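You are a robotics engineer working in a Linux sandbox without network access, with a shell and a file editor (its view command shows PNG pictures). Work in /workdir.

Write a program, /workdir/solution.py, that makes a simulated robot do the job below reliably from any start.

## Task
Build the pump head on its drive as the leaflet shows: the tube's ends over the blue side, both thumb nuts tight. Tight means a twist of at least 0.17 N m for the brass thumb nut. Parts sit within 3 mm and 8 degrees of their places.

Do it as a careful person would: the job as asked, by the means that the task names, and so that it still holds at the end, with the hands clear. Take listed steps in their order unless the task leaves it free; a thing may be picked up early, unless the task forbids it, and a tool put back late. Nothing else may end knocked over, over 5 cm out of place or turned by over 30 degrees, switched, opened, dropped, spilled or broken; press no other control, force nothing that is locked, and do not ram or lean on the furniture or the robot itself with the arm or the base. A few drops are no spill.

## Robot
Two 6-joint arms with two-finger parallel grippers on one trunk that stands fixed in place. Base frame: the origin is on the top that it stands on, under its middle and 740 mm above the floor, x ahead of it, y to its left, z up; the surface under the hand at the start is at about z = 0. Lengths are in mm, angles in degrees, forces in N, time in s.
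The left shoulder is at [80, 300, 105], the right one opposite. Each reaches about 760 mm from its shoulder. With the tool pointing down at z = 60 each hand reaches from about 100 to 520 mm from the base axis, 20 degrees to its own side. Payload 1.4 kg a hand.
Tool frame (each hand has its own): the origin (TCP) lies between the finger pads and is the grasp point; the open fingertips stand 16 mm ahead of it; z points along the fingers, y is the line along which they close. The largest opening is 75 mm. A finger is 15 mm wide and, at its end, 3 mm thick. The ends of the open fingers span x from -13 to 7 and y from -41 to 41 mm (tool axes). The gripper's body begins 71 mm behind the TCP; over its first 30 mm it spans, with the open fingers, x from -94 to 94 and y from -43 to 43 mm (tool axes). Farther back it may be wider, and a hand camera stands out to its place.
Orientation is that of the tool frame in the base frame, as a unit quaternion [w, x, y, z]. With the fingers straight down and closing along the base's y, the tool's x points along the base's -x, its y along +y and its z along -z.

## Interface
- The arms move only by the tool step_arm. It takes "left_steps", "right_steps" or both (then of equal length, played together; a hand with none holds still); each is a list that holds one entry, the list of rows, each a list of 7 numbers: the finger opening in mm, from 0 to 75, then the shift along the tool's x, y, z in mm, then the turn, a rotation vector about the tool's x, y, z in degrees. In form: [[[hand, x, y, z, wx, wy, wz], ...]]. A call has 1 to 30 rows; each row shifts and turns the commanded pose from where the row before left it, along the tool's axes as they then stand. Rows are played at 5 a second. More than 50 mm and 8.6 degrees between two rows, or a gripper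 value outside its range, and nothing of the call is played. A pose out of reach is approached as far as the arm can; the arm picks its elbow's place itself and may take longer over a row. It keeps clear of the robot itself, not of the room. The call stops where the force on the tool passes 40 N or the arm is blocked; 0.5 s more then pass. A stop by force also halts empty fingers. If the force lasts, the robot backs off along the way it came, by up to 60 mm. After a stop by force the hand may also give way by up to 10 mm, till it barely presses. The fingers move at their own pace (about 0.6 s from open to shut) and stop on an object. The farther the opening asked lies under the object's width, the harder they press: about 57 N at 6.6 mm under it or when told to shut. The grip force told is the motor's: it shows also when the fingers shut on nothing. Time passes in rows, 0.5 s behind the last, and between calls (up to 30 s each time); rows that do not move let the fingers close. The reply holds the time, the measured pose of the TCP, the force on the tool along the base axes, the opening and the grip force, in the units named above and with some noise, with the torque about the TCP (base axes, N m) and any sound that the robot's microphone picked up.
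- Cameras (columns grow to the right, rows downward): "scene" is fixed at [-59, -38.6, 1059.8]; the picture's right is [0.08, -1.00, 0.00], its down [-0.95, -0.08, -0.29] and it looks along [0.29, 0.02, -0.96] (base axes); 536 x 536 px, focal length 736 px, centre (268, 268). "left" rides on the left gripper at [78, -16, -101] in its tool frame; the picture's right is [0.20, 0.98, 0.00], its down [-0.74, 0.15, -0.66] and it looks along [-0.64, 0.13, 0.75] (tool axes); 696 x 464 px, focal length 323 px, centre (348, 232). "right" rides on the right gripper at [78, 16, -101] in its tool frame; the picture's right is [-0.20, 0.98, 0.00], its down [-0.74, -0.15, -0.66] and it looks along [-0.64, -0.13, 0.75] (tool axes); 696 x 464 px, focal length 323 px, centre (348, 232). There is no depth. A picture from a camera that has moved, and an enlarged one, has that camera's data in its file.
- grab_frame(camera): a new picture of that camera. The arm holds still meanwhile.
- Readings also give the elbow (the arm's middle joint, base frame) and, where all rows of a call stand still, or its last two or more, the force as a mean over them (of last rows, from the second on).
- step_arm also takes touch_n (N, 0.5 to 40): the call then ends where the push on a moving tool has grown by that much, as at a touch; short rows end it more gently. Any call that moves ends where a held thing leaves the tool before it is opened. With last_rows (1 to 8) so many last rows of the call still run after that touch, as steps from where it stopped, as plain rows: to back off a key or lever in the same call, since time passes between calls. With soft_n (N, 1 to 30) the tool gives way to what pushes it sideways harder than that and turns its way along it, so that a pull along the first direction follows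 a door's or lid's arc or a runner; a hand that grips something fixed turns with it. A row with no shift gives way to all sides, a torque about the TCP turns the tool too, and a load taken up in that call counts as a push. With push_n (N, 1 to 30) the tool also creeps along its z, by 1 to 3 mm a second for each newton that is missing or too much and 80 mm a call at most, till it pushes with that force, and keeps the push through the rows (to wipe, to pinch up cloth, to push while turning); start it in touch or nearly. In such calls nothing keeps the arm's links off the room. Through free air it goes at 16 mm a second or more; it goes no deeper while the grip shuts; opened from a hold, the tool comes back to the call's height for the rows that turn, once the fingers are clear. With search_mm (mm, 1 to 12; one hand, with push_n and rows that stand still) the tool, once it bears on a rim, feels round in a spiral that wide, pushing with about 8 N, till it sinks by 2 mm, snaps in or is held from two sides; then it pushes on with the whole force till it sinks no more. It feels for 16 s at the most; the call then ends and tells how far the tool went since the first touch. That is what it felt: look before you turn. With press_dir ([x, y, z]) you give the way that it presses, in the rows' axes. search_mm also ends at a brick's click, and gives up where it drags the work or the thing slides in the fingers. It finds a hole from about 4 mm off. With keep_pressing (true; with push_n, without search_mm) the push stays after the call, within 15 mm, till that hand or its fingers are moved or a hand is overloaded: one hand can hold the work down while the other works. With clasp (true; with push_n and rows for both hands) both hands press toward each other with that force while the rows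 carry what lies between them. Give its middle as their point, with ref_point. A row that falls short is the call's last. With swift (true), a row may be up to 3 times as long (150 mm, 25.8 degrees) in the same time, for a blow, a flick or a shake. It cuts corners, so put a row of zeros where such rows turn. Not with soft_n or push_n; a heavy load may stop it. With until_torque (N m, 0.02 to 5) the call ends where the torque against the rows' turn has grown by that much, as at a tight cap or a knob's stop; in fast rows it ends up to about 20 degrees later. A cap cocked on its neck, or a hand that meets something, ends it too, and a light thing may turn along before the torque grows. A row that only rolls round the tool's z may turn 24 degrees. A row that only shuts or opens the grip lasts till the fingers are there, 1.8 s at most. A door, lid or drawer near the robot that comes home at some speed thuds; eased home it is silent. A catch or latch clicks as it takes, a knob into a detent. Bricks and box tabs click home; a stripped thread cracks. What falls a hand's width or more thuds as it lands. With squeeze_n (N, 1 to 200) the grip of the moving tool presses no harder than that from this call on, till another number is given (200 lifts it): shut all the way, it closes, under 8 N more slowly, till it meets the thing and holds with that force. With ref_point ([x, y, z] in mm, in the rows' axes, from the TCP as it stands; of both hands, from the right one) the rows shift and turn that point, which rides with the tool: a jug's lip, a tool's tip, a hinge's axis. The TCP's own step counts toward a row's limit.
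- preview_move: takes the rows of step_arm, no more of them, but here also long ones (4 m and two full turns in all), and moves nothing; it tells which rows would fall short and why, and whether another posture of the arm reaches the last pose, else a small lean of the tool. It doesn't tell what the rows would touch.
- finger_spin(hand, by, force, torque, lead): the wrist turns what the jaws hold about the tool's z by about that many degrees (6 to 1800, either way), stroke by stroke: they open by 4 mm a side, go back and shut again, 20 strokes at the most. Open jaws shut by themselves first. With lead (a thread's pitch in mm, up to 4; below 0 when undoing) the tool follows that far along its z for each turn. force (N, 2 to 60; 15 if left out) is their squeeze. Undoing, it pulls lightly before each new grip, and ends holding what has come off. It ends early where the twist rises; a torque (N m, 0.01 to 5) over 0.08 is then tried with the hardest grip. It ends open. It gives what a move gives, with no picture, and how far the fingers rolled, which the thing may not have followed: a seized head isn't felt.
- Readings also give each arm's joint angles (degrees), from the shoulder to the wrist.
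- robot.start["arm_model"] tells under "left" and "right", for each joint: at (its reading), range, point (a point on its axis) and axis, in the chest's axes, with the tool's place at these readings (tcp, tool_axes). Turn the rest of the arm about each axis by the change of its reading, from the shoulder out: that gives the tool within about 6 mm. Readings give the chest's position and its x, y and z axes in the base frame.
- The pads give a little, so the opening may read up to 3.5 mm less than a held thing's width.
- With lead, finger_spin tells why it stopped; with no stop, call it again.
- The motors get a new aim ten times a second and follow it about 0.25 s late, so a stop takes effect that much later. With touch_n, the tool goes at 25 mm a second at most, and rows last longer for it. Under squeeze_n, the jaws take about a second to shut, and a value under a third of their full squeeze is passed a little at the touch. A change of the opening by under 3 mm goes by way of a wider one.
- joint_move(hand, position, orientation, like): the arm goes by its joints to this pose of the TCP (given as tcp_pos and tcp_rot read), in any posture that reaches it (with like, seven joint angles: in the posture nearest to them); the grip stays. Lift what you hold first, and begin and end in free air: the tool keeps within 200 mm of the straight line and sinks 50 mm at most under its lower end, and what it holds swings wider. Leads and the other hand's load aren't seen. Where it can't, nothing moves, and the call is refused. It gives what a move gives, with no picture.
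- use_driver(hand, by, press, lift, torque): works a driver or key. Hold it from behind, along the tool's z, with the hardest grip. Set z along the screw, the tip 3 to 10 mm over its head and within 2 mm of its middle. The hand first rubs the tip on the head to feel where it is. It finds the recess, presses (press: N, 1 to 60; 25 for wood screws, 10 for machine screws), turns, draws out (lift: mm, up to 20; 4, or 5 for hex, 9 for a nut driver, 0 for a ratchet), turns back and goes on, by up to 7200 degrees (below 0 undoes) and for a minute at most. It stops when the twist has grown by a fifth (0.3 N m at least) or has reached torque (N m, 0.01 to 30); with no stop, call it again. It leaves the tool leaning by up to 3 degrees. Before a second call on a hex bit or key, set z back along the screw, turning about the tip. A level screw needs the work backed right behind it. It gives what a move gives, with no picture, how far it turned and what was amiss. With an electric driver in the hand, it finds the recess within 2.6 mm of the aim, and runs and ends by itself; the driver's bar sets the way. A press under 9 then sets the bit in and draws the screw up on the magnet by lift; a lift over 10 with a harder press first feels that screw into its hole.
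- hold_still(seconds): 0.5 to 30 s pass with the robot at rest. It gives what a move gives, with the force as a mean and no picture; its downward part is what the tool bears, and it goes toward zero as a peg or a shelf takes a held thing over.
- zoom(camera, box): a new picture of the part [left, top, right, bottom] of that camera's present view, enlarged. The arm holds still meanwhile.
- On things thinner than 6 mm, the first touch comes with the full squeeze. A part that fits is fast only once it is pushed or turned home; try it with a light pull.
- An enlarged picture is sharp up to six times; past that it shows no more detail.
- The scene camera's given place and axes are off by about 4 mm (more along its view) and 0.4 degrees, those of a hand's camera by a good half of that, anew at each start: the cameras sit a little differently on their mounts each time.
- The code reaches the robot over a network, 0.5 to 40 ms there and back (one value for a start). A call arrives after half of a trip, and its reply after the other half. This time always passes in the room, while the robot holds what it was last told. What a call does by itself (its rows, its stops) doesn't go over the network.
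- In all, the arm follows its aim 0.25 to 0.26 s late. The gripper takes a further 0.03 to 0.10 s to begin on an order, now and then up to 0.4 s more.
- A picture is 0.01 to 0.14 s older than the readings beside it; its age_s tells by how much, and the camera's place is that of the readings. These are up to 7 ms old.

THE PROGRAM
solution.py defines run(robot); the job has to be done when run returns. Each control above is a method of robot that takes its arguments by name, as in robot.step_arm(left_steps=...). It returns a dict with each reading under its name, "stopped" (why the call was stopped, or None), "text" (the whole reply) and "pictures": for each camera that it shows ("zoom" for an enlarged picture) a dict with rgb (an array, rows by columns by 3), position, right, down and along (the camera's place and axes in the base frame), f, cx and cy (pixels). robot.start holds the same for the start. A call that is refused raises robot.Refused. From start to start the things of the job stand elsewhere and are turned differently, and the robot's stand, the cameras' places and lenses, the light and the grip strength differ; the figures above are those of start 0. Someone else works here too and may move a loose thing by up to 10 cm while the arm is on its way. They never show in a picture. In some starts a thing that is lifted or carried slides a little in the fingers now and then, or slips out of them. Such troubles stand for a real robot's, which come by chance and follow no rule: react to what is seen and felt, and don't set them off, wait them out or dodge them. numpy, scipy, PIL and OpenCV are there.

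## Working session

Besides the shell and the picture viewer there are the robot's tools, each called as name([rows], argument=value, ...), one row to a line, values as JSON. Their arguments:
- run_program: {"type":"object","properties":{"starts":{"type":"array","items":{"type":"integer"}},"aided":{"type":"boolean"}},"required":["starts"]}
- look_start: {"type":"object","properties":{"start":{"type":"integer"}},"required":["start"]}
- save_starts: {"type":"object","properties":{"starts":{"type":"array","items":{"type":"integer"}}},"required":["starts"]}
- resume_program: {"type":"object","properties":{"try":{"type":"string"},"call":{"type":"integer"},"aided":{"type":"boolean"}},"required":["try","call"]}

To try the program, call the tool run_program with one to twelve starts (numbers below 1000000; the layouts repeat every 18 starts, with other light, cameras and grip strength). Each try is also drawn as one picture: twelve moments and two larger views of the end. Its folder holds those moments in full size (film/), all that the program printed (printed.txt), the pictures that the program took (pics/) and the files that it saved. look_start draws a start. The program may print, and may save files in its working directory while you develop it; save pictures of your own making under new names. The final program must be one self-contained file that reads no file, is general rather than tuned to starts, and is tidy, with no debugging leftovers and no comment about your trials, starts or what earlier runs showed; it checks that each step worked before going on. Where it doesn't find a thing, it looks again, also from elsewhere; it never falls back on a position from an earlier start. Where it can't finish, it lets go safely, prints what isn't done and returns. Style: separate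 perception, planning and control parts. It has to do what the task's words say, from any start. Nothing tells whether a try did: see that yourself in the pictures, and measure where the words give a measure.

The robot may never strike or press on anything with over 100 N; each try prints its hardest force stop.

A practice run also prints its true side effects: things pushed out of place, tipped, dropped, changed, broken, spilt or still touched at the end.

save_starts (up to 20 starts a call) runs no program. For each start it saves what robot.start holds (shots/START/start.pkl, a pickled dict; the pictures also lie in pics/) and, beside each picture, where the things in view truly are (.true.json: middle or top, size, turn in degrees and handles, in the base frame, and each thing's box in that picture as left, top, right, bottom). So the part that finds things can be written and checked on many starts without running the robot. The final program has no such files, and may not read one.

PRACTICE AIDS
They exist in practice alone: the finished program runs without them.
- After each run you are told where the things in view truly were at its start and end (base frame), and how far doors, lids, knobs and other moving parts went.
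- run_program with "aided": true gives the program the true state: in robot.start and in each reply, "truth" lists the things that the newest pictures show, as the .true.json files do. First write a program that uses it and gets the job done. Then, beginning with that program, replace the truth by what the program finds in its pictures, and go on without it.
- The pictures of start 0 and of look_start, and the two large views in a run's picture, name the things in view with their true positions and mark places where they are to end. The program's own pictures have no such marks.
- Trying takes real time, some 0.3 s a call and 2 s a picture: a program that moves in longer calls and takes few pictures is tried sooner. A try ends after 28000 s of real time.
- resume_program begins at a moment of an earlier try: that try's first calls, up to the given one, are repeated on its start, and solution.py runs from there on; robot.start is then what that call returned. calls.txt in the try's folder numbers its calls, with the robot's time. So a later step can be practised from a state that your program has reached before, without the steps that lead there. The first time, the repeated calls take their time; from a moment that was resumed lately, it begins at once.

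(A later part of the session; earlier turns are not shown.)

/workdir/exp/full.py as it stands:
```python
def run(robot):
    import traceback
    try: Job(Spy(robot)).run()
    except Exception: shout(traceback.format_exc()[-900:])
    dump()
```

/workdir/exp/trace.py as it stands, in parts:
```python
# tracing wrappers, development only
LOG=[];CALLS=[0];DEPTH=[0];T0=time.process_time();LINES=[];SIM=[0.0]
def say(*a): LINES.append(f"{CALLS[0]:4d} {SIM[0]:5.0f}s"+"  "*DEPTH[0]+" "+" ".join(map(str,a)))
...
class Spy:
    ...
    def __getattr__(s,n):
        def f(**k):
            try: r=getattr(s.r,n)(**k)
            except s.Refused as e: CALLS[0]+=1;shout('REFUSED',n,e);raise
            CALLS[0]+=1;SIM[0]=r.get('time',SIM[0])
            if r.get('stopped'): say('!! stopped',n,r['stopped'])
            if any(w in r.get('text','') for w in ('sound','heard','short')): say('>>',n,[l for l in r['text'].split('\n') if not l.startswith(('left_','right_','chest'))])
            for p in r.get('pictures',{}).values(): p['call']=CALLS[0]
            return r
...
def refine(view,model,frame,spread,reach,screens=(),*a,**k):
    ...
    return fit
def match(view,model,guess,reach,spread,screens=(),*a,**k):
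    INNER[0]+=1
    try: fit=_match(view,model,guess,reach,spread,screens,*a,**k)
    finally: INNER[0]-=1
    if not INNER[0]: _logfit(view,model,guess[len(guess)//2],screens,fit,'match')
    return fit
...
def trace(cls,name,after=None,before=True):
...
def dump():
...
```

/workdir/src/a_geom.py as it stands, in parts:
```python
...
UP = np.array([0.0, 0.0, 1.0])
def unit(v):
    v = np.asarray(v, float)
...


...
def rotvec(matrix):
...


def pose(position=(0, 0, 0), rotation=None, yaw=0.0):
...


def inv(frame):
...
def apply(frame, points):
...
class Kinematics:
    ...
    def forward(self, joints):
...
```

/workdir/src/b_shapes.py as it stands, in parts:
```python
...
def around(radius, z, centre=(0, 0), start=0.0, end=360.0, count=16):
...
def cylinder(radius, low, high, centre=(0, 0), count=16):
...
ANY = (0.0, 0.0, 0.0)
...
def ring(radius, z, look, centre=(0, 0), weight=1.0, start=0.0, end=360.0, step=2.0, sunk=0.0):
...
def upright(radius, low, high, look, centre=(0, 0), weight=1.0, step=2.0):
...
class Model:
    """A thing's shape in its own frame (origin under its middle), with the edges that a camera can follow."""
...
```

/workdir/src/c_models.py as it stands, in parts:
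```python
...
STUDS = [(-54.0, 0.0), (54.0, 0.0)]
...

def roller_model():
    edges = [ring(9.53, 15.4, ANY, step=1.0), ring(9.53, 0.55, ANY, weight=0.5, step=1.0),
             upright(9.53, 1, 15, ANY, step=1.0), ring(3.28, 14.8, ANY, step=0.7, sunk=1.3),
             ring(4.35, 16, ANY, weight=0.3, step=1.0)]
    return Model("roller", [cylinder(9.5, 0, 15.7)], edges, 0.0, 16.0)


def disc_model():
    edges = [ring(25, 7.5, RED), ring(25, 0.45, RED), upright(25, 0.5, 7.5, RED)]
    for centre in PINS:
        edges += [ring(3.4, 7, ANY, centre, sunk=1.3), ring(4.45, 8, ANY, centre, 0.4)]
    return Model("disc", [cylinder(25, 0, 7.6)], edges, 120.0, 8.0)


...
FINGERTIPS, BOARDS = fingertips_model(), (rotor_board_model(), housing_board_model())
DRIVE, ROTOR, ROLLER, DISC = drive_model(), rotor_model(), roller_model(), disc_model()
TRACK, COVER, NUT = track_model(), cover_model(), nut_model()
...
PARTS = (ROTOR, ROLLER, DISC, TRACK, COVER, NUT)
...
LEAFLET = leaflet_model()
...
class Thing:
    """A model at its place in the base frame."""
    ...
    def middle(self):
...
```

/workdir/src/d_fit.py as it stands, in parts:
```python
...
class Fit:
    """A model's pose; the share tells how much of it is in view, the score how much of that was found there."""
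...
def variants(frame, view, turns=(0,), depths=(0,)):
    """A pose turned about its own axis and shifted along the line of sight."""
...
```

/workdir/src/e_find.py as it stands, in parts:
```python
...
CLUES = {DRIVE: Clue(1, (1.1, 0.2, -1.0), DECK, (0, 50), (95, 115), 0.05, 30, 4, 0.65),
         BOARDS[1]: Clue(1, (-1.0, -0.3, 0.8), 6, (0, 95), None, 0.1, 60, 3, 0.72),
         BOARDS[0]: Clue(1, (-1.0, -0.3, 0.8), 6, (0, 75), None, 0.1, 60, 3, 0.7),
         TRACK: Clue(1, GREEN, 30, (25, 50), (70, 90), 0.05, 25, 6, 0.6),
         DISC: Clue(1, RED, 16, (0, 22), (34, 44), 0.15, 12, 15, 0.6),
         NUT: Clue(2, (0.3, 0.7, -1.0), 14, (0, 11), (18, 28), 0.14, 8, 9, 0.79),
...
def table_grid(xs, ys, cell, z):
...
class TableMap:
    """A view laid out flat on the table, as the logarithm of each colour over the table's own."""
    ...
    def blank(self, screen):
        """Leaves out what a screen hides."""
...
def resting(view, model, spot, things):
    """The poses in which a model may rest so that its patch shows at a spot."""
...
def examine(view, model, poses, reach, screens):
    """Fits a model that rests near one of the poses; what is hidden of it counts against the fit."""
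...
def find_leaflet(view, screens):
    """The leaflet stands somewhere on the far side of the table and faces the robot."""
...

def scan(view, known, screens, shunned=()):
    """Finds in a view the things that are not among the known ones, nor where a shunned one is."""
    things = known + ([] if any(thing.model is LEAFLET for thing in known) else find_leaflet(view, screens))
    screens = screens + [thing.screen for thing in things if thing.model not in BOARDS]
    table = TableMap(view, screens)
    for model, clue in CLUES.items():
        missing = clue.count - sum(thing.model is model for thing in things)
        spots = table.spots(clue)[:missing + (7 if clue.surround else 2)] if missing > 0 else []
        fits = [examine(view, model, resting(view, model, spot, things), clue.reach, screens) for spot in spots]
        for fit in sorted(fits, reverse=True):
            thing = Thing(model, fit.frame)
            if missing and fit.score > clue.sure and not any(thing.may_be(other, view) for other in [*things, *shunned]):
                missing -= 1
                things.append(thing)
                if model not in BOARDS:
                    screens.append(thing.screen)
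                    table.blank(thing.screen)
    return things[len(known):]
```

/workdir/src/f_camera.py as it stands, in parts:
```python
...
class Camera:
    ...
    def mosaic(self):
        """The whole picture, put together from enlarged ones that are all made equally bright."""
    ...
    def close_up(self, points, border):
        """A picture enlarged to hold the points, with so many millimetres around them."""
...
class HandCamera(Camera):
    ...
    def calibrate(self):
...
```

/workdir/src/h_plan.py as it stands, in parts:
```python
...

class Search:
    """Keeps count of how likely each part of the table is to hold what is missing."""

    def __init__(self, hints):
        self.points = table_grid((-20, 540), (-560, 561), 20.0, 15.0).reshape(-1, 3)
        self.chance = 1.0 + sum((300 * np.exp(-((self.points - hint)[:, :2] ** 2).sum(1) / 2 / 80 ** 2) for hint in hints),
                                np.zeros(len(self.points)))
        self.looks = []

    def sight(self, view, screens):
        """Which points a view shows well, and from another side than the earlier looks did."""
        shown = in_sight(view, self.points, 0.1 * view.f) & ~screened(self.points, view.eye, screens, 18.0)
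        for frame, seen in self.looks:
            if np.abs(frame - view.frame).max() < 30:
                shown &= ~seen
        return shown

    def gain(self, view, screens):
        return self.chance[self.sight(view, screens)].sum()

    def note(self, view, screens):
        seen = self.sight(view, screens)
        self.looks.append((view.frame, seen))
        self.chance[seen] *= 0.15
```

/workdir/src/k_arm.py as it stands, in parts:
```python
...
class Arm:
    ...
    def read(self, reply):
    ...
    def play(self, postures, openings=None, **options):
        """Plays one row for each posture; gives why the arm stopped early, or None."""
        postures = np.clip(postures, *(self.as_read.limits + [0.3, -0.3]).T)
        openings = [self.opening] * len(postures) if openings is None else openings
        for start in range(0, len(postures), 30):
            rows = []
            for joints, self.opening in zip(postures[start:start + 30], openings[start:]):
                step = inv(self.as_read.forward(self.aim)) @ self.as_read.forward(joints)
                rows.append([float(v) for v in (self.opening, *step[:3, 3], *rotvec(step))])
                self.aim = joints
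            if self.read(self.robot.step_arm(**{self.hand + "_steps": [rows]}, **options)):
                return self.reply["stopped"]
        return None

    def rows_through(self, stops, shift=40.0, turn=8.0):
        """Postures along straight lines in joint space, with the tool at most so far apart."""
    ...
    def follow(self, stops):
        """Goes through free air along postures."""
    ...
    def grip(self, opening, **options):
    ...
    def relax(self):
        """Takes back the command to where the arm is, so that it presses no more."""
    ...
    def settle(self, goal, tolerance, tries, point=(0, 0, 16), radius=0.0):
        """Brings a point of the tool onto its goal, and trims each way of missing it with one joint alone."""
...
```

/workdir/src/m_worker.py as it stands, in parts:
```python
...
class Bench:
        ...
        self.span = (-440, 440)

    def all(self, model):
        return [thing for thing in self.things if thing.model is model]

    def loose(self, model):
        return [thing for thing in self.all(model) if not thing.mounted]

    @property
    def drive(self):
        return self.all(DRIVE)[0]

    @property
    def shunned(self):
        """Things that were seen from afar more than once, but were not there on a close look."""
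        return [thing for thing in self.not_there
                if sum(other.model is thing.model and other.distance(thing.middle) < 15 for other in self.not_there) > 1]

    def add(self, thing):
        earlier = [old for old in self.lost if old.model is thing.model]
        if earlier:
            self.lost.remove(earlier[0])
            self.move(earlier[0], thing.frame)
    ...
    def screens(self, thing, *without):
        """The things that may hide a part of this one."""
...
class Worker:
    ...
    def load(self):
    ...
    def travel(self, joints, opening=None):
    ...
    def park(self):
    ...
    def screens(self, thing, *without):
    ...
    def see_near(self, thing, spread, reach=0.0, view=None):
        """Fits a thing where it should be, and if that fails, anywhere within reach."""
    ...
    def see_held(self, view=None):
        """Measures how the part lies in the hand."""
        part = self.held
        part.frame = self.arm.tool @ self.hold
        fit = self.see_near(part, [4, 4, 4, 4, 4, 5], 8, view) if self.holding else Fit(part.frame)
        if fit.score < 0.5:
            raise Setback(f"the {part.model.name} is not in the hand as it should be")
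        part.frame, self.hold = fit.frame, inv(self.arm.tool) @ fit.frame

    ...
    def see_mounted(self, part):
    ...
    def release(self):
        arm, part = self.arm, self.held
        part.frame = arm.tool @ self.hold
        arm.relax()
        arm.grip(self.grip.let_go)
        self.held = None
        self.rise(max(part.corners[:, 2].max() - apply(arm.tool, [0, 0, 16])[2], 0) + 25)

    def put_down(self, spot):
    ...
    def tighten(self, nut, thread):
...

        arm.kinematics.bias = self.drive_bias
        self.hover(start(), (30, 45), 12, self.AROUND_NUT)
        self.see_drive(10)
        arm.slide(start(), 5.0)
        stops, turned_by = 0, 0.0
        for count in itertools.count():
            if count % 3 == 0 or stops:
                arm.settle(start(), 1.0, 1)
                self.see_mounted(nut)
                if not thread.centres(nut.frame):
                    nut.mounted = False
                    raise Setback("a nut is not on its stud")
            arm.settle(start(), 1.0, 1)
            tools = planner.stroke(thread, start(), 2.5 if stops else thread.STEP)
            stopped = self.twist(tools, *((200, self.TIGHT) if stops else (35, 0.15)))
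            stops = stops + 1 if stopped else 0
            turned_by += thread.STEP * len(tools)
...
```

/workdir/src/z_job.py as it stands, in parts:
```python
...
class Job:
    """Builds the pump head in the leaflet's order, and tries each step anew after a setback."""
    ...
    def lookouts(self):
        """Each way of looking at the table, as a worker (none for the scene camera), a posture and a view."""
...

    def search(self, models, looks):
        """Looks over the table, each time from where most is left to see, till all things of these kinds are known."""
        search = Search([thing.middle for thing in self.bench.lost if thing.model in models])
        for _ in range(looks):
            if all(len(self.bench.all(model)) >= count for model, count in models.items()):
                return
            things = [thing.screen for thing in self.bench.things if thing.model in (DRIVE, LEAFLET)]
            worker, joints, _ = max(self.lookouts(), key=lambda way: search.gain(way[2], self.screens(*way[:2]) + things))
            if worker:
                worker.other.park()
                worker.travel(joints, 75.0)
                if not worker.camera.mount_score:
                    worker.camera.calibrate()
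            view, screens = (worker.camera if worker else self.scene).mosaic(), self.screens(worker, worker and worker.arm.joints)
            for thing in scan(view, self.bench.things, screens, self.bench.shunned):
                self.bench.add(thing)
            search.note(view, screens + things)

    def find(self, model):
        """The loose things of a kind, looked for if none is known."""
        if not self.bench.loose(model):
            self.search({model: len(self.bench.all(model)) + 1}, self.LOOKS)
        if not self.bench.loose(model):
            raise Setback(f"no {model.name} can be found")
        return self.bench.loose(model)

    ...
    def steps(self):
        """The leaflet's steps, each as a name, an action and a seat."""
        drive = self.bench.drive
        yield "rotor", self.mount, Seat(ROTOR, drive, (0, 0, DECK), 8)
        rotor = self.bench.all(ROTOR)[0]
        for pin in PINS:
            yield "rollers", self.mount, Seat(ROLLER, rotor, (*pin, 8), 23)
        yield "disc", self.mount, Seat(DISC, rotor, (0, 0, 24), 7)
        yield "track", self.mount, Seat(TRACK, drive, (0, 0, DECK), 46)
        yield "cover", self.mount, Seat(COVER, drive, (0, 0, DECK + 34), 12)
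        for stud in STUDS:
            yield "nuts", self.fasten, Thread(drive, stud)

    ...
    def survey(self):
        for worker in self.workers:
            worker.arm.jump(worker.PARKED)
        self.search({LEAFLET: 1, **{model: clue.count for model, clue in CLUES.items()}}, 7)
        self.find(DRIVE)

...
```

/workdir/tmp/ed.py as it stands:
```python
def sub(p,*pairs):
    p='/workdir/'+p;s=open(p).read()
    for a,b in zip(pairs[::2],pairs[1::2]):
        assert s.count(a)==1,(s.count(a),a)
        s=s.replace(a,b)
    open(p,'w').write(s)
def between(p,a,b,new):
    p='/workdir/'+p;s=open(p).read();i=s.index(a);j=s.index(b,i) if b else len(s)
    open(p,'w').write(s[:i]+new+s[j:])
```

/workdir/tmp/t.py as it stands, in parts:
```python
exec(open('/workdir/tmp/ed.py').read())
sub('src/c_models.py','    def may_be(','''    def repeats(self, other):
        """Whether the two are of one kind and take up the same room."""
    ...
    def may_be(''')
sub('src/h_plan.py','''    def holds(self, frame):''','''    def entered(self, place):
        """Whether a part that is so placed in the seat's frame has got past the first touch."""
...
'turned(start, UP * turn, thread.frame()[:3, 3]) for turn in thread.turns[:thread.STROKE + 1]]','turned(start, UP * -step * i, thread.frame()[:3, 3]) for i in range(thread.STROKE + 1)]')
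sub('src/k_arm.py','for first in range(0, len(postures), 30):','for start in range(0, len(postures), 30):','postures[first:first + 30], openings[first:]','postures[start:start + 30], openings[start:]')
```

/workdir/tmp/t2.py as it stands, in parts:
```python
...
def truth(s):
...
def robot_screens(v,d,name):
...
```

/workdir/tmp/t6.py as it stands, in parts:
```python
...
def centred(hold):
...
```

View /workdir/tmp/a.png

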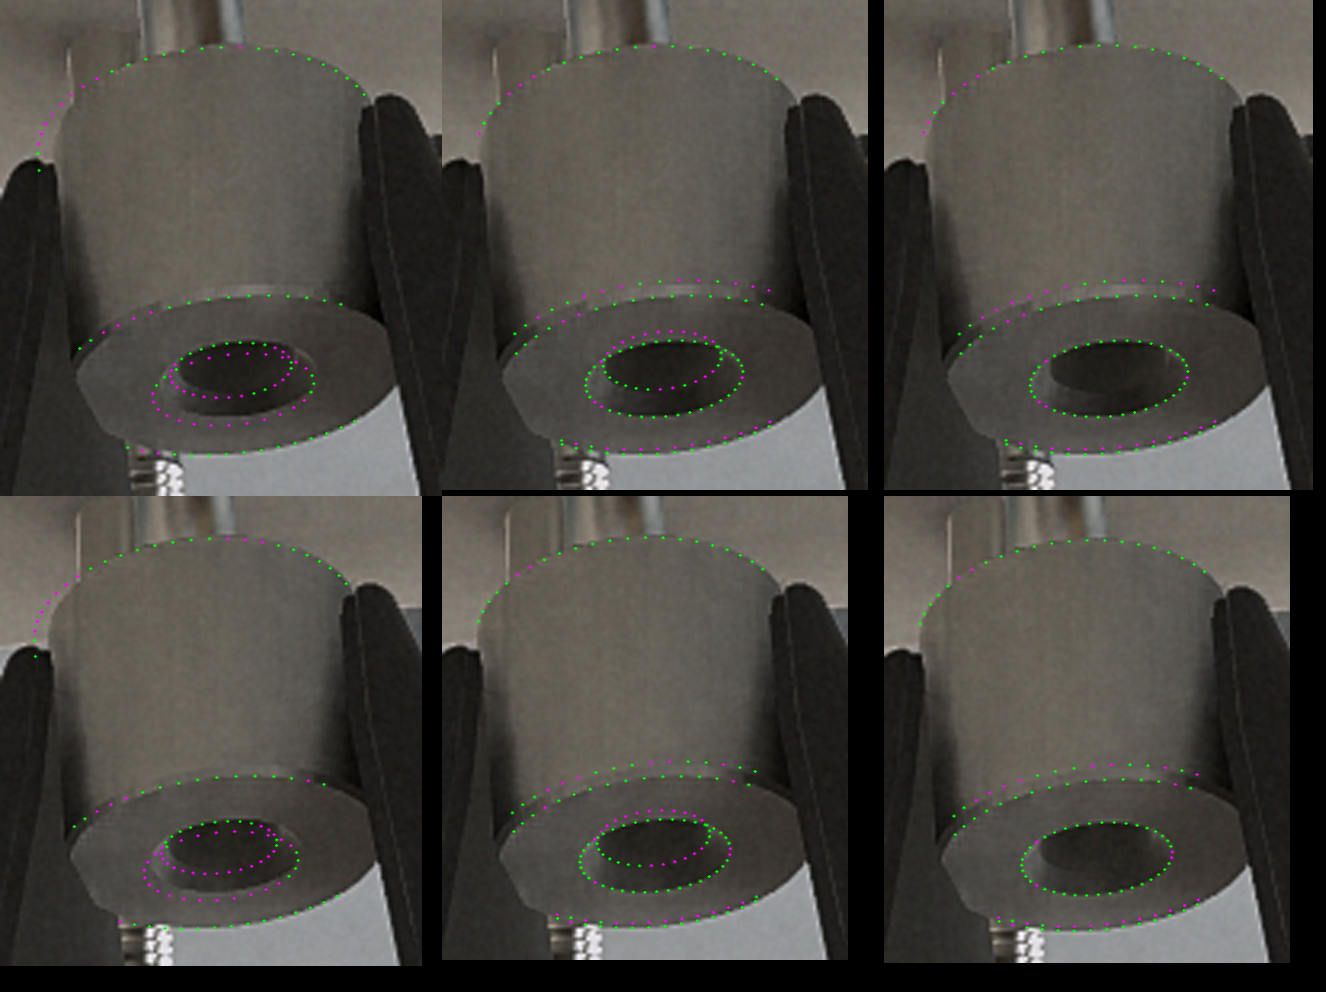

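```bash
cd /workdir && export OMP_NUM_THREADS=1 && cat > tmp/p1.py <<'EOF'
exec(open('/workdir/tmp/ed.py').read())
between('src/c_models.py','def roller_model','def disc_model','''def roller_model():
    edges = [ring(9.53, 15.4, ANY, weight=0.8, step=1.0), ring(9.0, 16, ANY, step=1.0),
             ring(9.53, 0.55, ANY, weight=0.5, step=1.0), upright(9.53, 1, 15, ANY, step=1.0),
             ring(3.28, 14.8, ANY, weight=0.8, step=0.7, sunk=1.0), ring(4.35, 16, ANY, weight=0.5, step=0.7)]
    return Model("roller", [np.vstack([cylinder(9.5, 0, 15.4), around(9.0, 16)])], edges, 0.0)


''')
sub('src/k_arm.py','''        postures = np.clip(postures, *(self.as_read.limits + [0.3, -0.3]).T)
        openings = [self.opening] * len(postures) if openings is None else openings
        for start in range(0, len(postures), 30):
            rows = []
            for joints, self.opening in zip(postures[start:start + 30], openings[start:]):
                step = inv(self.as_read.forward(self.aim)) @ self.as_read.forward(joints)
                rows.append([float(v) for v in (self.opening, *step[:3, 3], *rotvec(step))])
                self.aim = joints
            if self.read(self.robot.step_arm(**{self.hand + "_steps": [rows]}, **options)):
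                return self.reply["stopped"]
        return None
''','''        postures = np.clip(postures, *(self.as_read.limits + [0.3, -0.3]).T)
        rows = [(joints, opening) for a, b, opening in zip([self.aim, *postures], postures, openings or itertools.repeat(self.opening))
                for joints in self.rows_through([a, b], 48.0, 8.4)]
        for start in range(0, len(rows), 30):
            steps = []
            for joints, self.opening in rows[start:start + 30]:
                step = inv(self.as_read.forward(self.aim)) @ self.as_read.forward(joints)
                steps.append([float(v) for v in (self.opening, *step[:3, 3], *rotvec(step))])
                self.aim = joints
            if self.read(self.robot.step_arm(**{self.hand + "_steps": [steps]}, **options)):
                return self.reply["stopped"]
        return None
''')
sub('src/m_worker.py','''        fit = self.see_near(part, [4, 4, 4, 4, 4, 5], 8, view) if self.holding else Fit(part.frame)
        if fit.score''','''        view = view or self.camera.close_up(part.corners, 10)
        fit = self.see_near(part, [4, 4, 4, 4, 4, 5], 8, view) if self.holding else Fit(part.frame)
        if part.model is ROLLER and fit.score:
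            fit = max(refine(view, ROLLER, centred(guess, self.arm.tool), [4, 0.03, 4, 0.1, 4, 5], 1.0, self.screens(part))
                      for guess in variants(fit.frame, view, depths=np.arange(-6, 7, 1.5)))
        if fit.score''',
'''        arm.relax()
        arm.grip(self.AROUND_NUT)
        self.held = None
        arm.follow(rows[reached::-1])
''','''        arm.play([arm.joints] * 2, [0.0, self.AROUND_NUT])
        self.held = None
        arm.follow(rows[reached::-1])
''','''                arm.settle(start(), 1.0, 1)
                self.see_mounted(nut)''','''                self.see_mounted(nut)''','''            arm.settle(start(), 1.0, 1)
            tools''','''            arm.settle(start(), 1.3, 1)
            tools''')
sub('src/d_fit.py','''def match(view''','''def centred(frame, tool):
    """The pose of a round part put halfway between the fingers, with its y along theirs."""
    hold = inv(tool) @ frame
    axis = unit(hold[:3, 2] * [1, 0, 1])
    return tool @ pose(hold[:3, 3] * [1, 0, 1], np.column_stack([np.cross([0, 1, 0], axis), [0, 1, 0], axis]))


def match(view''')
sub('src/z_job.py','''        for stud in STUDS:
            yield "nuts"''','''        for stud in STUDS + STUDS[:1]:
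            yield "nuts"''')
sub('exp/trace.py',"            CALLS[0]+=1;SIM[0]=r.get('time',SIM[0])\n","            CALLS[0]+=1;SIM[0]=r.get('time',SIM[0])\n            if SIM[0]>CAP[0]: raise TimeoutError('cap')\n","SIM=[0.0]","SIM=[0.0];CAP=[1400]")
EOF
python3 tmp/p1.py; grep -E "examine|scan" runs/020_start0/trace.txt | cut -c1-150 | head -50; cat tmp/t2.py
```

```text
  12     3s       examine leaflet s0.99 v0.6 [557.1 46.9 1.5] y-95.6 t0.2
  12     3s       examine drive s0.96 v1.0 [243.3 66.4 -1.8] y-17.8 t0.3
  12     3s       examine housing board s0.69 v1.0 [262.6 -231.3 10.9] y81.0 t0.1
  12     3s       examine housing board s0.60 v0.7 [308.2 307.3 -1.3] y0.6 t0.0
  12     3s       examine rotor board s0.55 v1.0 [221.7 -220.3 0.6] y81.0 t0.0
  12     3s       examine rotor board s0.78 v1.0 [288.5 277.8 1.3] y-89.3 t0.2
  12     3s       examine track s0.94 v1.0 [203.4 -152.9 3.9] y-134.9 t1.0
  12     3s       examine disc s0.91 v1.0 [320.9 230.0 15.7] y10.6 t0.2
  12     3s       examine nut s0.93 v1.0 [460.3 -245.1 -0.2] y-6.0 t0.8
  12     3s       examine nut s0.95 v1.0 [399.4 -59.5 -0.6] y5.7 t1.1
  12     3s       examine roller s0.93 v1.0 [102.1 43.2 -0.7] y-0.0 t9.3
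  12     3s       examine roller s0.93 v1.0 [415.4 266.5 -0.1] y-0.0 t1.4
  12     3s       examine roller s0.91 v1.0 [411.3 88.5 -0.4] y-0.0 t1.2
  12     3s       examine rotor s0.93 v1.0 [190.7 284.8 2.7] y81.8 t7.4
  12     3s       examine cover s0.71 v1.0 [341.7 -246.4 4.0] y80.6 t1.1
  12     3s     scan from [ -59.  -39. 1060.] cpu 19 (leaflet[557.1 46.9 1.5] y-95.6 t0.2 drive[243.3 66.4 -1.8] y-17.8 t0.3 rotor board[288.5 277.8 1
  19    26s     scan from [ 386. -247.  274.] cpu 0 ()
  27    31s     scan from [386. 247. 274.] cpu 2 ()
  33    35s     scan from [289. 232. 266.] cpu 1 ()
  40    42s     scan from [ 287. -231.  264.] cpu 1 ()
  46    47s       examine housing board s0.58 v0.7 [275.6 -252.1 -7.3] y79.7 t2.2
  46    47s     scan from [ 227. -418.  264.] cpu 1 ()
  53    53s       examine housing board s0.69 v0.7 [268.6 258.3 -11.5] y-85.5 t1.7
  53    53s     scan from [228. 421. 264.] cpu 1 ()
exec(open('/workdir/tmp/sv.py').read())
def truth(s):
    T={}
    for f in glob.glob(f'/workdir/shots/{s%18}/pics/*.true.json'):
        for t in json.load(open(f))['things']: T[t['name'],tuple(t['centre'])]=t
    return true_things(T.values())
def robot_screens(v,d,name):
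    out=[(MAST,np.eye(4),0),(ARM_BASES,np.eye(4),0)]
    for h,q in zip(HANDS,v.joints):
        k=Kinematics(d['start']['arm_model'][h],np.array(d['start']['chest position']))
        out.append((hand_solid(75),k.forward(q),2.0) if name.startswith(h) else (arm_solid(k,q),np.eye(4),-15))
    return out
def job(a):
    s,names=a;global DBG
    views,d=survey(s);T=truth(s);txt=[]
    for name,v in views.items():
        if not name.startswith(names): continue
        t0=time.time();out=[];tol=25 if name=='scene' else 60
        def err(m,f): return min([np.linalg.norm((t.middle-apply(f,UP*m.height/2))[:2]) for t in T if t.model is m] or [999])
        def DBG(m,fits):
            out.append(m.name[:3]+m.name[-1]+' '+' '.join((f"*{f.score*100:.0f}/{f.answer*100:.0f}" if err(m,f.frame)<tol else f"{f.score*100:.0f}/{f.answer*100:.0f}") for i,f in enumerate(fits) if (i<=(CLUES[m].count if m in CLUES else 1) and f.score>.5) or err(m,f.frame)<tol))
        found=scan(v,[],robot_screens(v,d,name))
        false=[f'{t.model.name}{t.middle[:2].round()}' for t in found if err(t.model,t.frame)>=tol]
        miss=[f'{t.model.name}{t.middle[:2].round()}' for t in T if not any(f.model is t.model and np.linalg.norm((f.middle-t.middle)[:2])<tol for f in found)]
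        txt.append(f"{s} {name} {time.time()-t0:.0f}s "+' | '.join(out)+(f'\n    FALSE {false}' if false else '')+(f'\n    MISS {miss}' if miss and name=='scene' else ''))
        pickle.dump([(t.model.name,t.frame) for t in found],open(f'/workdir/tmp/found_{s}_{name}.pkl','wb'))
    return '\n'.join(txt)
if __name__=='__main__':
    import multiprocessing as mp
    cv2.setNumThreads(1)
    with mp.Pool(2) as p:
        for r in p.imap(job,[(int(s),tuple(sys.argv[1].split(','))) for s in sys.argv[2:]]): print(r,flush=True)
```

View /workdir/runs/020_start0/scan19.jpg

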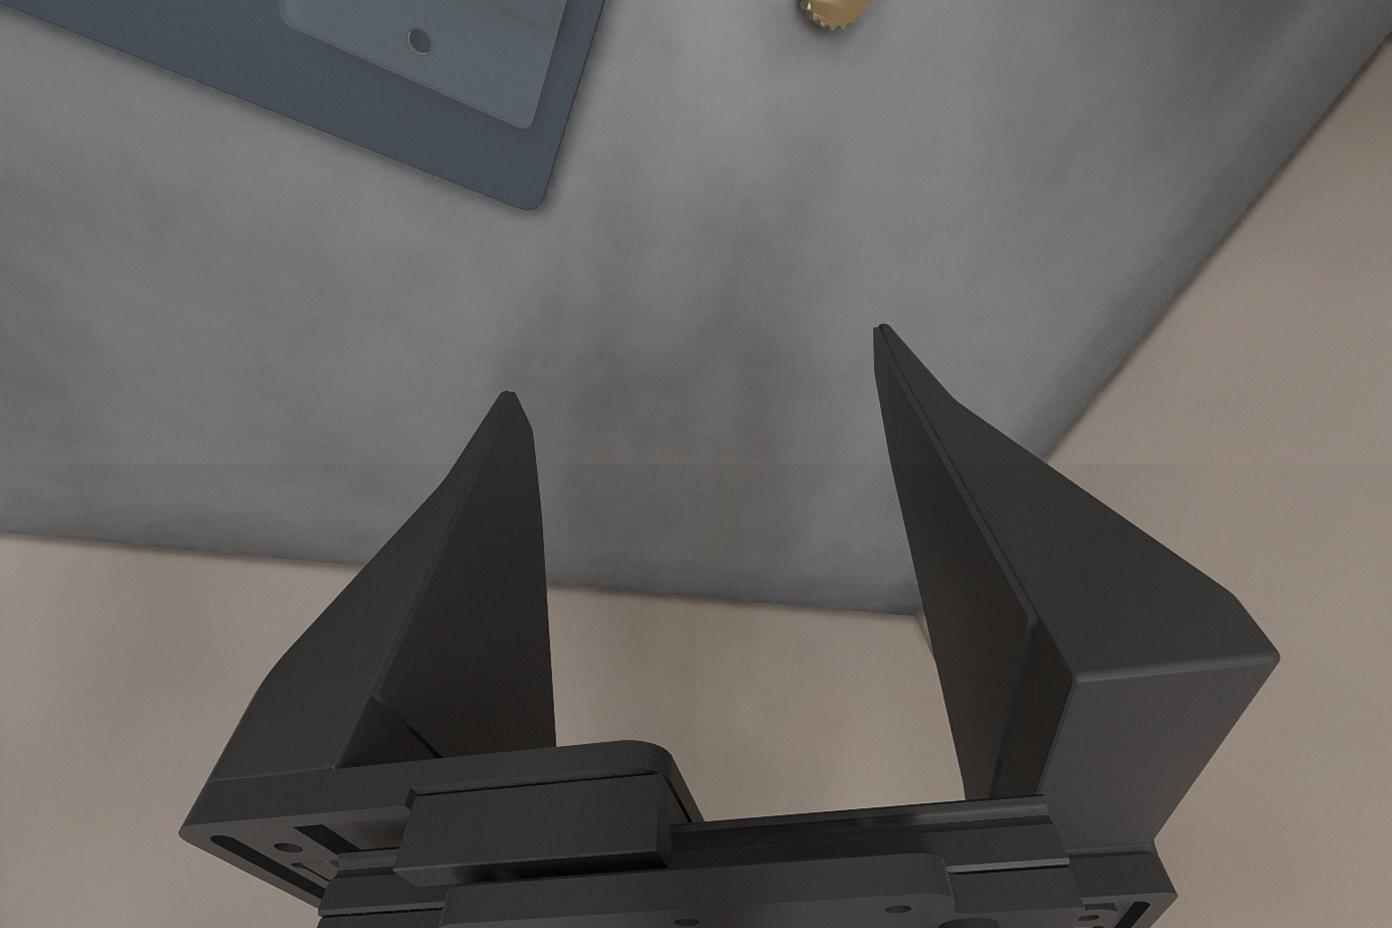

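```bash
cd /workdir && export OMP_NUM_THREADS=1 OPENBLAS_NUM_THREADS=1 && cat > tmp/p2.py <<'EOF'
exec(open('/workdir/tmp/ed.py').read())
between('src/e_find.py','def scan(view',None,'''def candidates(table, model, things, screens):
    """Fits of a model at the places that answer to its clue, as (fit, model)."""
    clue, view = CLUES[model], table.view
    spots = table.spots(clue)[:missing(model, things) + (7 if clue.surround else 2)] if missing(model, things) else []
    return [(examine(view, model, resting(view, model, spot, things), clue.reach, screens), model) for spot in spots]


def missing(model, things):
    return max(CLUES[model].count - sum(thing.model is model for thing in things), 0)


def scan(view, known, screens, shunned=()):
    """Finds in a view the things that are not among the known ones, nor where a shunned one is."""
    things = known + ([] if any(thing.model is LEAFLET for thing in known) else find_leaflet(view, screens))
    screens = screens + [thing.screen for thing in things if thing.model not in BOARDS]
    table = TableMap(view, screens)
    for rivals in ((DRIVE,), BOARDS, (TRACK,), (DISC,), (NUT,), (ROLLER,), (ROTOR,), (COVER,)):
        found = [candidate for model in rivals for candidate in candidates(table, model, things, screens)]
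        for fit, model in sorted(found, key=first, reverse=True):
            thing = Thing(model, fit.frame)
            if missing(model, things) and fit.score > CLUES[model].sure and not any(
                    thing.may_be(other, view) for other in [*things, *shunned]):
                things.append(thing)
                if model not in BOARDS:
                    screens.append(thing.screen)
                    table.blank(thing.screen)
    return things[len(known):]
''')
sub('src/e_find.py','0.1, 60, 3, 0.72)','0.1, 60, 3, 0.66)','0.1, 60, 3, 0.7)','0.1, 60, 3, 0.66)')
sub('src/z_job.py','{LEAFLET: 1, **{model: clue.count for model, clue in CLUES.items()}}','{LEAFLET: 1, DRIVE: 1, **{model: CLUES[model].count for model in PARTS}}')
between('tmp/t2.py','def job(a)','if __name__','''_cand=candidates
def job(a):
    s,names=a;global candidates
    views,d=survey(s);T=truth(s);txt=[]
    for name,v in views.items():
        if not name.startswith(names): continue
        v.doubt=0.5 if name=='scene' else 2.5
        t0=time.time();out=[];tol=25 if name=='scene' else 60
        def err(m,f): return min([np.linalg.norm((t.middle-apply(f,UP*m.height/2))[:2]) for t in T if t.model is m] or [999])
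        def candidates(table,m,*a):
            r=_cand(table,m,*a);fits=sorted((f for f,_ in r),reverse=True)
            out.append(m.name[:3]+m.name[-1]+' '+' '.join((f"*{f.score*100:.0f}" if err(m,f.frame)<tol else f"{f.score*100:.0f}") for i,f in enumerate(fits) if (i<=CLUES[m].count and f.score>.55) or err(m,f.frame)<tol))
            return r
        found=scan(v,[],robot_screens(v,d,name))
        false=[f'{t.model.name}{t.middle[:2].round()}' for t in found if err(t.model,t.frame)>=tol]
        miss=[f'{t.model.name}{t.middle[:2].round()}' for t in T if not any(f.model is t.model and np.linalg.norm((f.middle-t.middle)[:2])<tol for f in found)]
        txt.append(f"{s} {name} {time.time()-t0:.0f}s "+'|'.join(out)+(f'\\n    FALSE {false}' if false else '')+(f'\\n    MISS {miss}' if miss and name=='scene' else ''))
        pickle.dump([(t.model.name,t.frame) for t in found],open(f'/workdir/tmp/found_{s}_{name}.pkl','wb'))
    return '\\n'.join(txt)
''')
EOF
python3 tmp/p2.py && python3 tmp/t2.py scene $(seq 18 35)
```

```text
18 scene 25s drie *96|rotd *81|houd *73 61|trak *91|disc *78|nutt *94 *90|rolr *92 *91 *90 68|rotr *85|covr 
    MISS ['cover[ 341. -248.]']
19 scene 26s drie *94|rotd 63|houd *94|trak *89|disc *82|nutt *88 57|rolr *84 *83 *74|rotr *91|covr *87
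    MISS ['roller[147.  35.]', 'nut[ 219. -436.]', 'rotor board[296. 206.]']
20 scene 22s drie *90 *44|rotd |houd *96|trak |disc *29|nutt *91 *87 58|rolr *83 *83 75|rotr |covr *91
    MISS ['rotor[171. 398.]', 'roller[414. 316.]', 'disc[317. 319.]', 'track[  -4. -117.]', 'rotor board[285. 367.]']
21 scene 28s drie *97 *97|rotd *76|houd *95|trak *92|disc *87|nutt *94 *92 61|rolr *91 *86 *83 60|rotr *88|covr *92
22 scene 26s drie *90|rotd *88 63|houd *97|trak |disc *87|nutt *96 *92 77|rolr *91 *91 68 67|rotr *93|covr *78
    MISS ['roller[470. 181.]', 'track[  82. -527.]']
23 scene 22s drie *92|rotd *73 63|houd *96|trak *91|disc *87|nutt *96 *92|rolr *91 *88|rotr *79|covr *50
    MISS ['cover[ 443. -250.]']
24 scene 26s drie *89|rotd *85 66|houd *97 70|trak *92|disc *87|nutt *91 *91 62|rolr *89 *87 *84 61|rotr *91|covr 
    MISS ['cover[ 211. -355.]']
25 scene 19s drie *59|rotd *80|houd |trak |disc *88|nutt *95|rolr *84 *83 *81 59|rotr *91|covr *57
    MISS ['drive[333. 182.]', 'track[ 291. -221.]', 'cover[ 476. -129.]', 'nut[ 138. -109.]', 'housing board[336. -65.]']
26 scene 26s drie *96|rotd *88 58|houd *74|trak *91|disc *84|nutt *85 *84|rolr *87 *85 *81 69|rotr *85|covr 
    MISS ['cover[ 427. -354.]']
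27 scene 16s drie *94|rotd *84|houd *80|trak |disc *91|nutt *86 *86|rolr *81 *78 *76 56|rotr *87|covr *34
    MISS ['roller[457.  63.]', 'roller[368.  32.]', 'track[ 218. -462.]', 'cover[ 442. -353.]']
28 scene 23s drie *95|rotd *92|houd *91|trak *92|disc *89|nutt *88 *86|rolr *89 *84 *84 73|rotr *58|covr 
    MISS ['rotor[325. 339.]', 'cover[ 190. -395.]']
29 scene 24s drie *92|rotd *77|houd *88|trak *42|disc *91|nutt *92 *92 *87|rolr *80 *78 *77 *77|rotr *87|covr *51 *34
    MISS ['roller[457.  73.]', 'roller[353.  66.]', 'track[ 263. -194.]', 'cover[ 208. -413.]']
30 scene 16s drie *86|rotd *86|houd *94|trak *91|disc *83|nutt *93 *91|rolr *85 *81 *79|rotr |covr *84
    MISS ['rotor[314. 424.]']
31 scene 24s drie *93 *91|rotd *90|houd *71 61|trak |disc *96|nutt *86|rolr *84 *78 *77 64|rotr *86|covr *91 *40
    MISS ['roller[451. 265.]', 'roller[379. 278.]', 'track[183. -63.]', 'nut[126. 145.]']
32 scene 25s drie *98|rotd *90|houd |trak |disc *86|nutt *93 *92|rolr *96 *88 *84 76|rotr *91|covr 
    MISS ['track[ 283. -404.]', 'cover[ 443. -429.]', 'housing board[ 337. -404.]']
33 scene 26s drie *88|rotd *93 68|houd *92|trak *40|disc *88|nutt *91 *90 71|rolr *88 *88 *86 64|rotr *92|covr 
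    MISS ['track[ 274. -294.]', 'cover[ 390. -381.]']
34 scene 21s drie *95|rotd 61 58|houd *94|trak *81|disc *90|nutt *93 *91|rolr *80 *68 63 55|rotr *91|covr *57
    MISS ['roller[158.  56.]', 'roller[501. 176.]', 'cover[ 452. -474.]', 'rotor board[335. 117.]']
35 scene 21s drie *84|rotd *92|houd |trak |disc *75|nutt *94|rolr *87 *86 *85 74|rotr *84|covr *69
    MISS ['track[ 364. -456.]', 'nut[ 352. -336.]', 'housing board[ 291. -429.]']
```

```bash
cd /workdir && export OMP_NUM_THREADS=1 OPENBLAS_NUM_THREADS=1 && cat > tmp/p3.py <<'EOF'
exec(open('/workdir/tmp/ed.py').read())
between('src/e_find.py','def scan(view',None,'''def scan(view, known, screens, shunned=()):
    """Finds in a view the things that are neither known nor shunned; gives the sure ones and the doubtful ones."""
    things = known + ([] if any(thing.model is LEAFLET for thing in known) else find_leaflet(view, screens))
    screens = screens + [thing.screen for thing in things if thing.model not in BOARDS]
    table, doubtful = TableMap(view, screens), []
    for rivals in ((DRIVE,), BOARDS, (TRACK,), (DISC,), (NUT,), (ROLLER,), (ROTOR,), (COVER,)):
        found = [candidate for model in rivals for candidate in candidates(table, model, things, screens)]
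        for fit, model in sorted(found, key=first, reverse=True):
            thing = Thing(model, fit.frame)
            if not missing(model, things) or any(thing.may_be(other, view) for other in [*things, *doubtful, *shunned]):
                continue
            if fit.score > CLUES[model].sure:
                things.append(thing)
                if model not in BOARDS:
                    screens.append(thing.screen)
                    table.blank(thing.screen)
            elif fit.score > CLUES[model].sure - 0.15:
                doubtful.append(thing)
    return things[len(known):], doubtful
''')
between('src/h_plan.py','class Search','    def sight','''class Search:
    """Keeps count of how likely each part of the table is to hold a missing thing of each kind."""

    def __init__(self, models):
        self.points = table_grid((-20, 540), (-560, 561), 20.0, 15.0).reshape(-1, 3)
        self.chance = {model: np.ones(len(self.points)) for model in models}
        self.looks = []

    def suspect(self, thing, spread, weight):
        if thing.model in self.chance:
            bell = np.exp(-((self.points - thing.middle)[:, :2] ** 2).sum(1) / 2 / spread ** 2) + 1e-9
            self.chance[thing.model] += weight * bell / bell.sum()

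''')
between('src/h_plan.py','    def gain(self',None,'''    def gain(self, view, screens, models):
        seen = self.sight(view, screens)
        return sum(self.chance[model][seen].sum() / self.chance[model].sum() for model in models)

    def note(self, view, screens):
        seen = self.sight(view, screens)
        self.looks.append((view.frame, seen))
        for chance in self.chance.values():
            chance[seen] *= 0.15
''')
between('src/z_job.py','    def search(self','    def find(self','''    def search(self, counts, looks):
        """Looks over the table, each time from where most is left to see, till so many things of each kind are known."""
        search = Search(counts)
        for thing in self.bench.lost:
            search.suspect(thing, 80, 20000)
        for _ in range(looks):
            wanted = [model for model, count in counts.items() if len(self.bench.all(model)) < count]
            if not wanted:
                return
            tall = [thing.screen for thing in self.bench.things if thing.model in (DRIVE, LEAFLET)]
            worker, joints, _ = max(self.lookouts(), key=lambda way: search.gain(way[2], self.screens(*way[:2]) + tall, wanted))
            if worker:
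                worker.other.park()
                worker.travel(joints, 75.0)
                if not worker.camera.mount_score:
                    worker.camera.calibrate()
            view, screens = (worker.camera if worker else self.scene).mosaic(), self.screens(worker, worker and worker.arm.joints)
            found, doubtful = scan(view, self.bench.things, screens, self.bench.shunned)
            for thing in found:
                self.bench.add(thing)
            search.note(view, screens + [thing.screen for thing in self.bench.all(DRIVE) + self.bench.all(LEAFLET)])
            for thing in doubtful:
                search.suspect(thing, 20, 500)

''')
sub('src/z_job.py','''            tall = [thing.screen for thing in self.bench.things if thing.model in (DRIVE, LEAFLET)]
''','''            tall = self.bench.tall
''','''screens + [thing.screen for thing in self.bench.all(DRIVE) + self.bench.all(LEAFLET)])''','screens + self.bench.tall)')
sub('src/m_worker.py','''    @property
    def shunned''','''    @property
    def tall(self):
        """The screens of the things that can hide a whole part."""
        return [thing.screen for thing in self.things if thing.model in (DRIVE, LEAFLET)]

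    @property
    def shunned''')
sub('tmp/t2.py','found=scan(v,[],robot_screens(v,d,name))','found=scan(v,[],robot_screens(v,d,name))[0]')
EOF
python3 tmp/p3.py && ./mk.sh exp/trace.py exp/full.py && python3 - <<'EOF'
exec(open('/workdir/tmp/dev.py').read())
class R:
    start=pickle.load(open('/workdir/shots/0/start.pkl','rb'))
    Refused=Exception
j=Job(R);s=Search({NUT:2});s.suspect(Thing(NUT,pose([300,200,0])),20,500)
print(max(s.gain(w[2],j.screens(*w[:2]),[NUT]) for w in j.lookouts()))
a=j.workers[0].arm
class RR:
    def step_arm(s,**k): print(np.array(k['left_steps']).round(1));return R.start
a.robot=RR();a.play([a.aim,a.aim+[0,0,0,0,0,12]],[10,20]);a.grip(0)
EOF
cat > tmp/sum.sh <<'EOF'
#!/bin/bash
# usage: sum.sh run  -> condensed trace
grep -v -E "choose|settle|refine|match|see_drive|examine|see_held|travel|turned|twist|  plan \(|insert|enter \(|release|jump" runs/$1/trace.txt | cut -c1-${2:-170}
EOF
chmod +x tmp/sum.sh
```

```text
0.5706084229483166
[[[10.   0.   0.   0.   0.   0.   0. ]
  [20.  -0.2 -4.6  0.   0.  -0.  -6. ]
  [20.  -0.2 -4.6  0.   0.  -0.  -6. ]]]
[[[0. 0. 0. 0. 0. 0. 0.]
  [0. 0. 0. 0. 0. 0. 0.]]]
```

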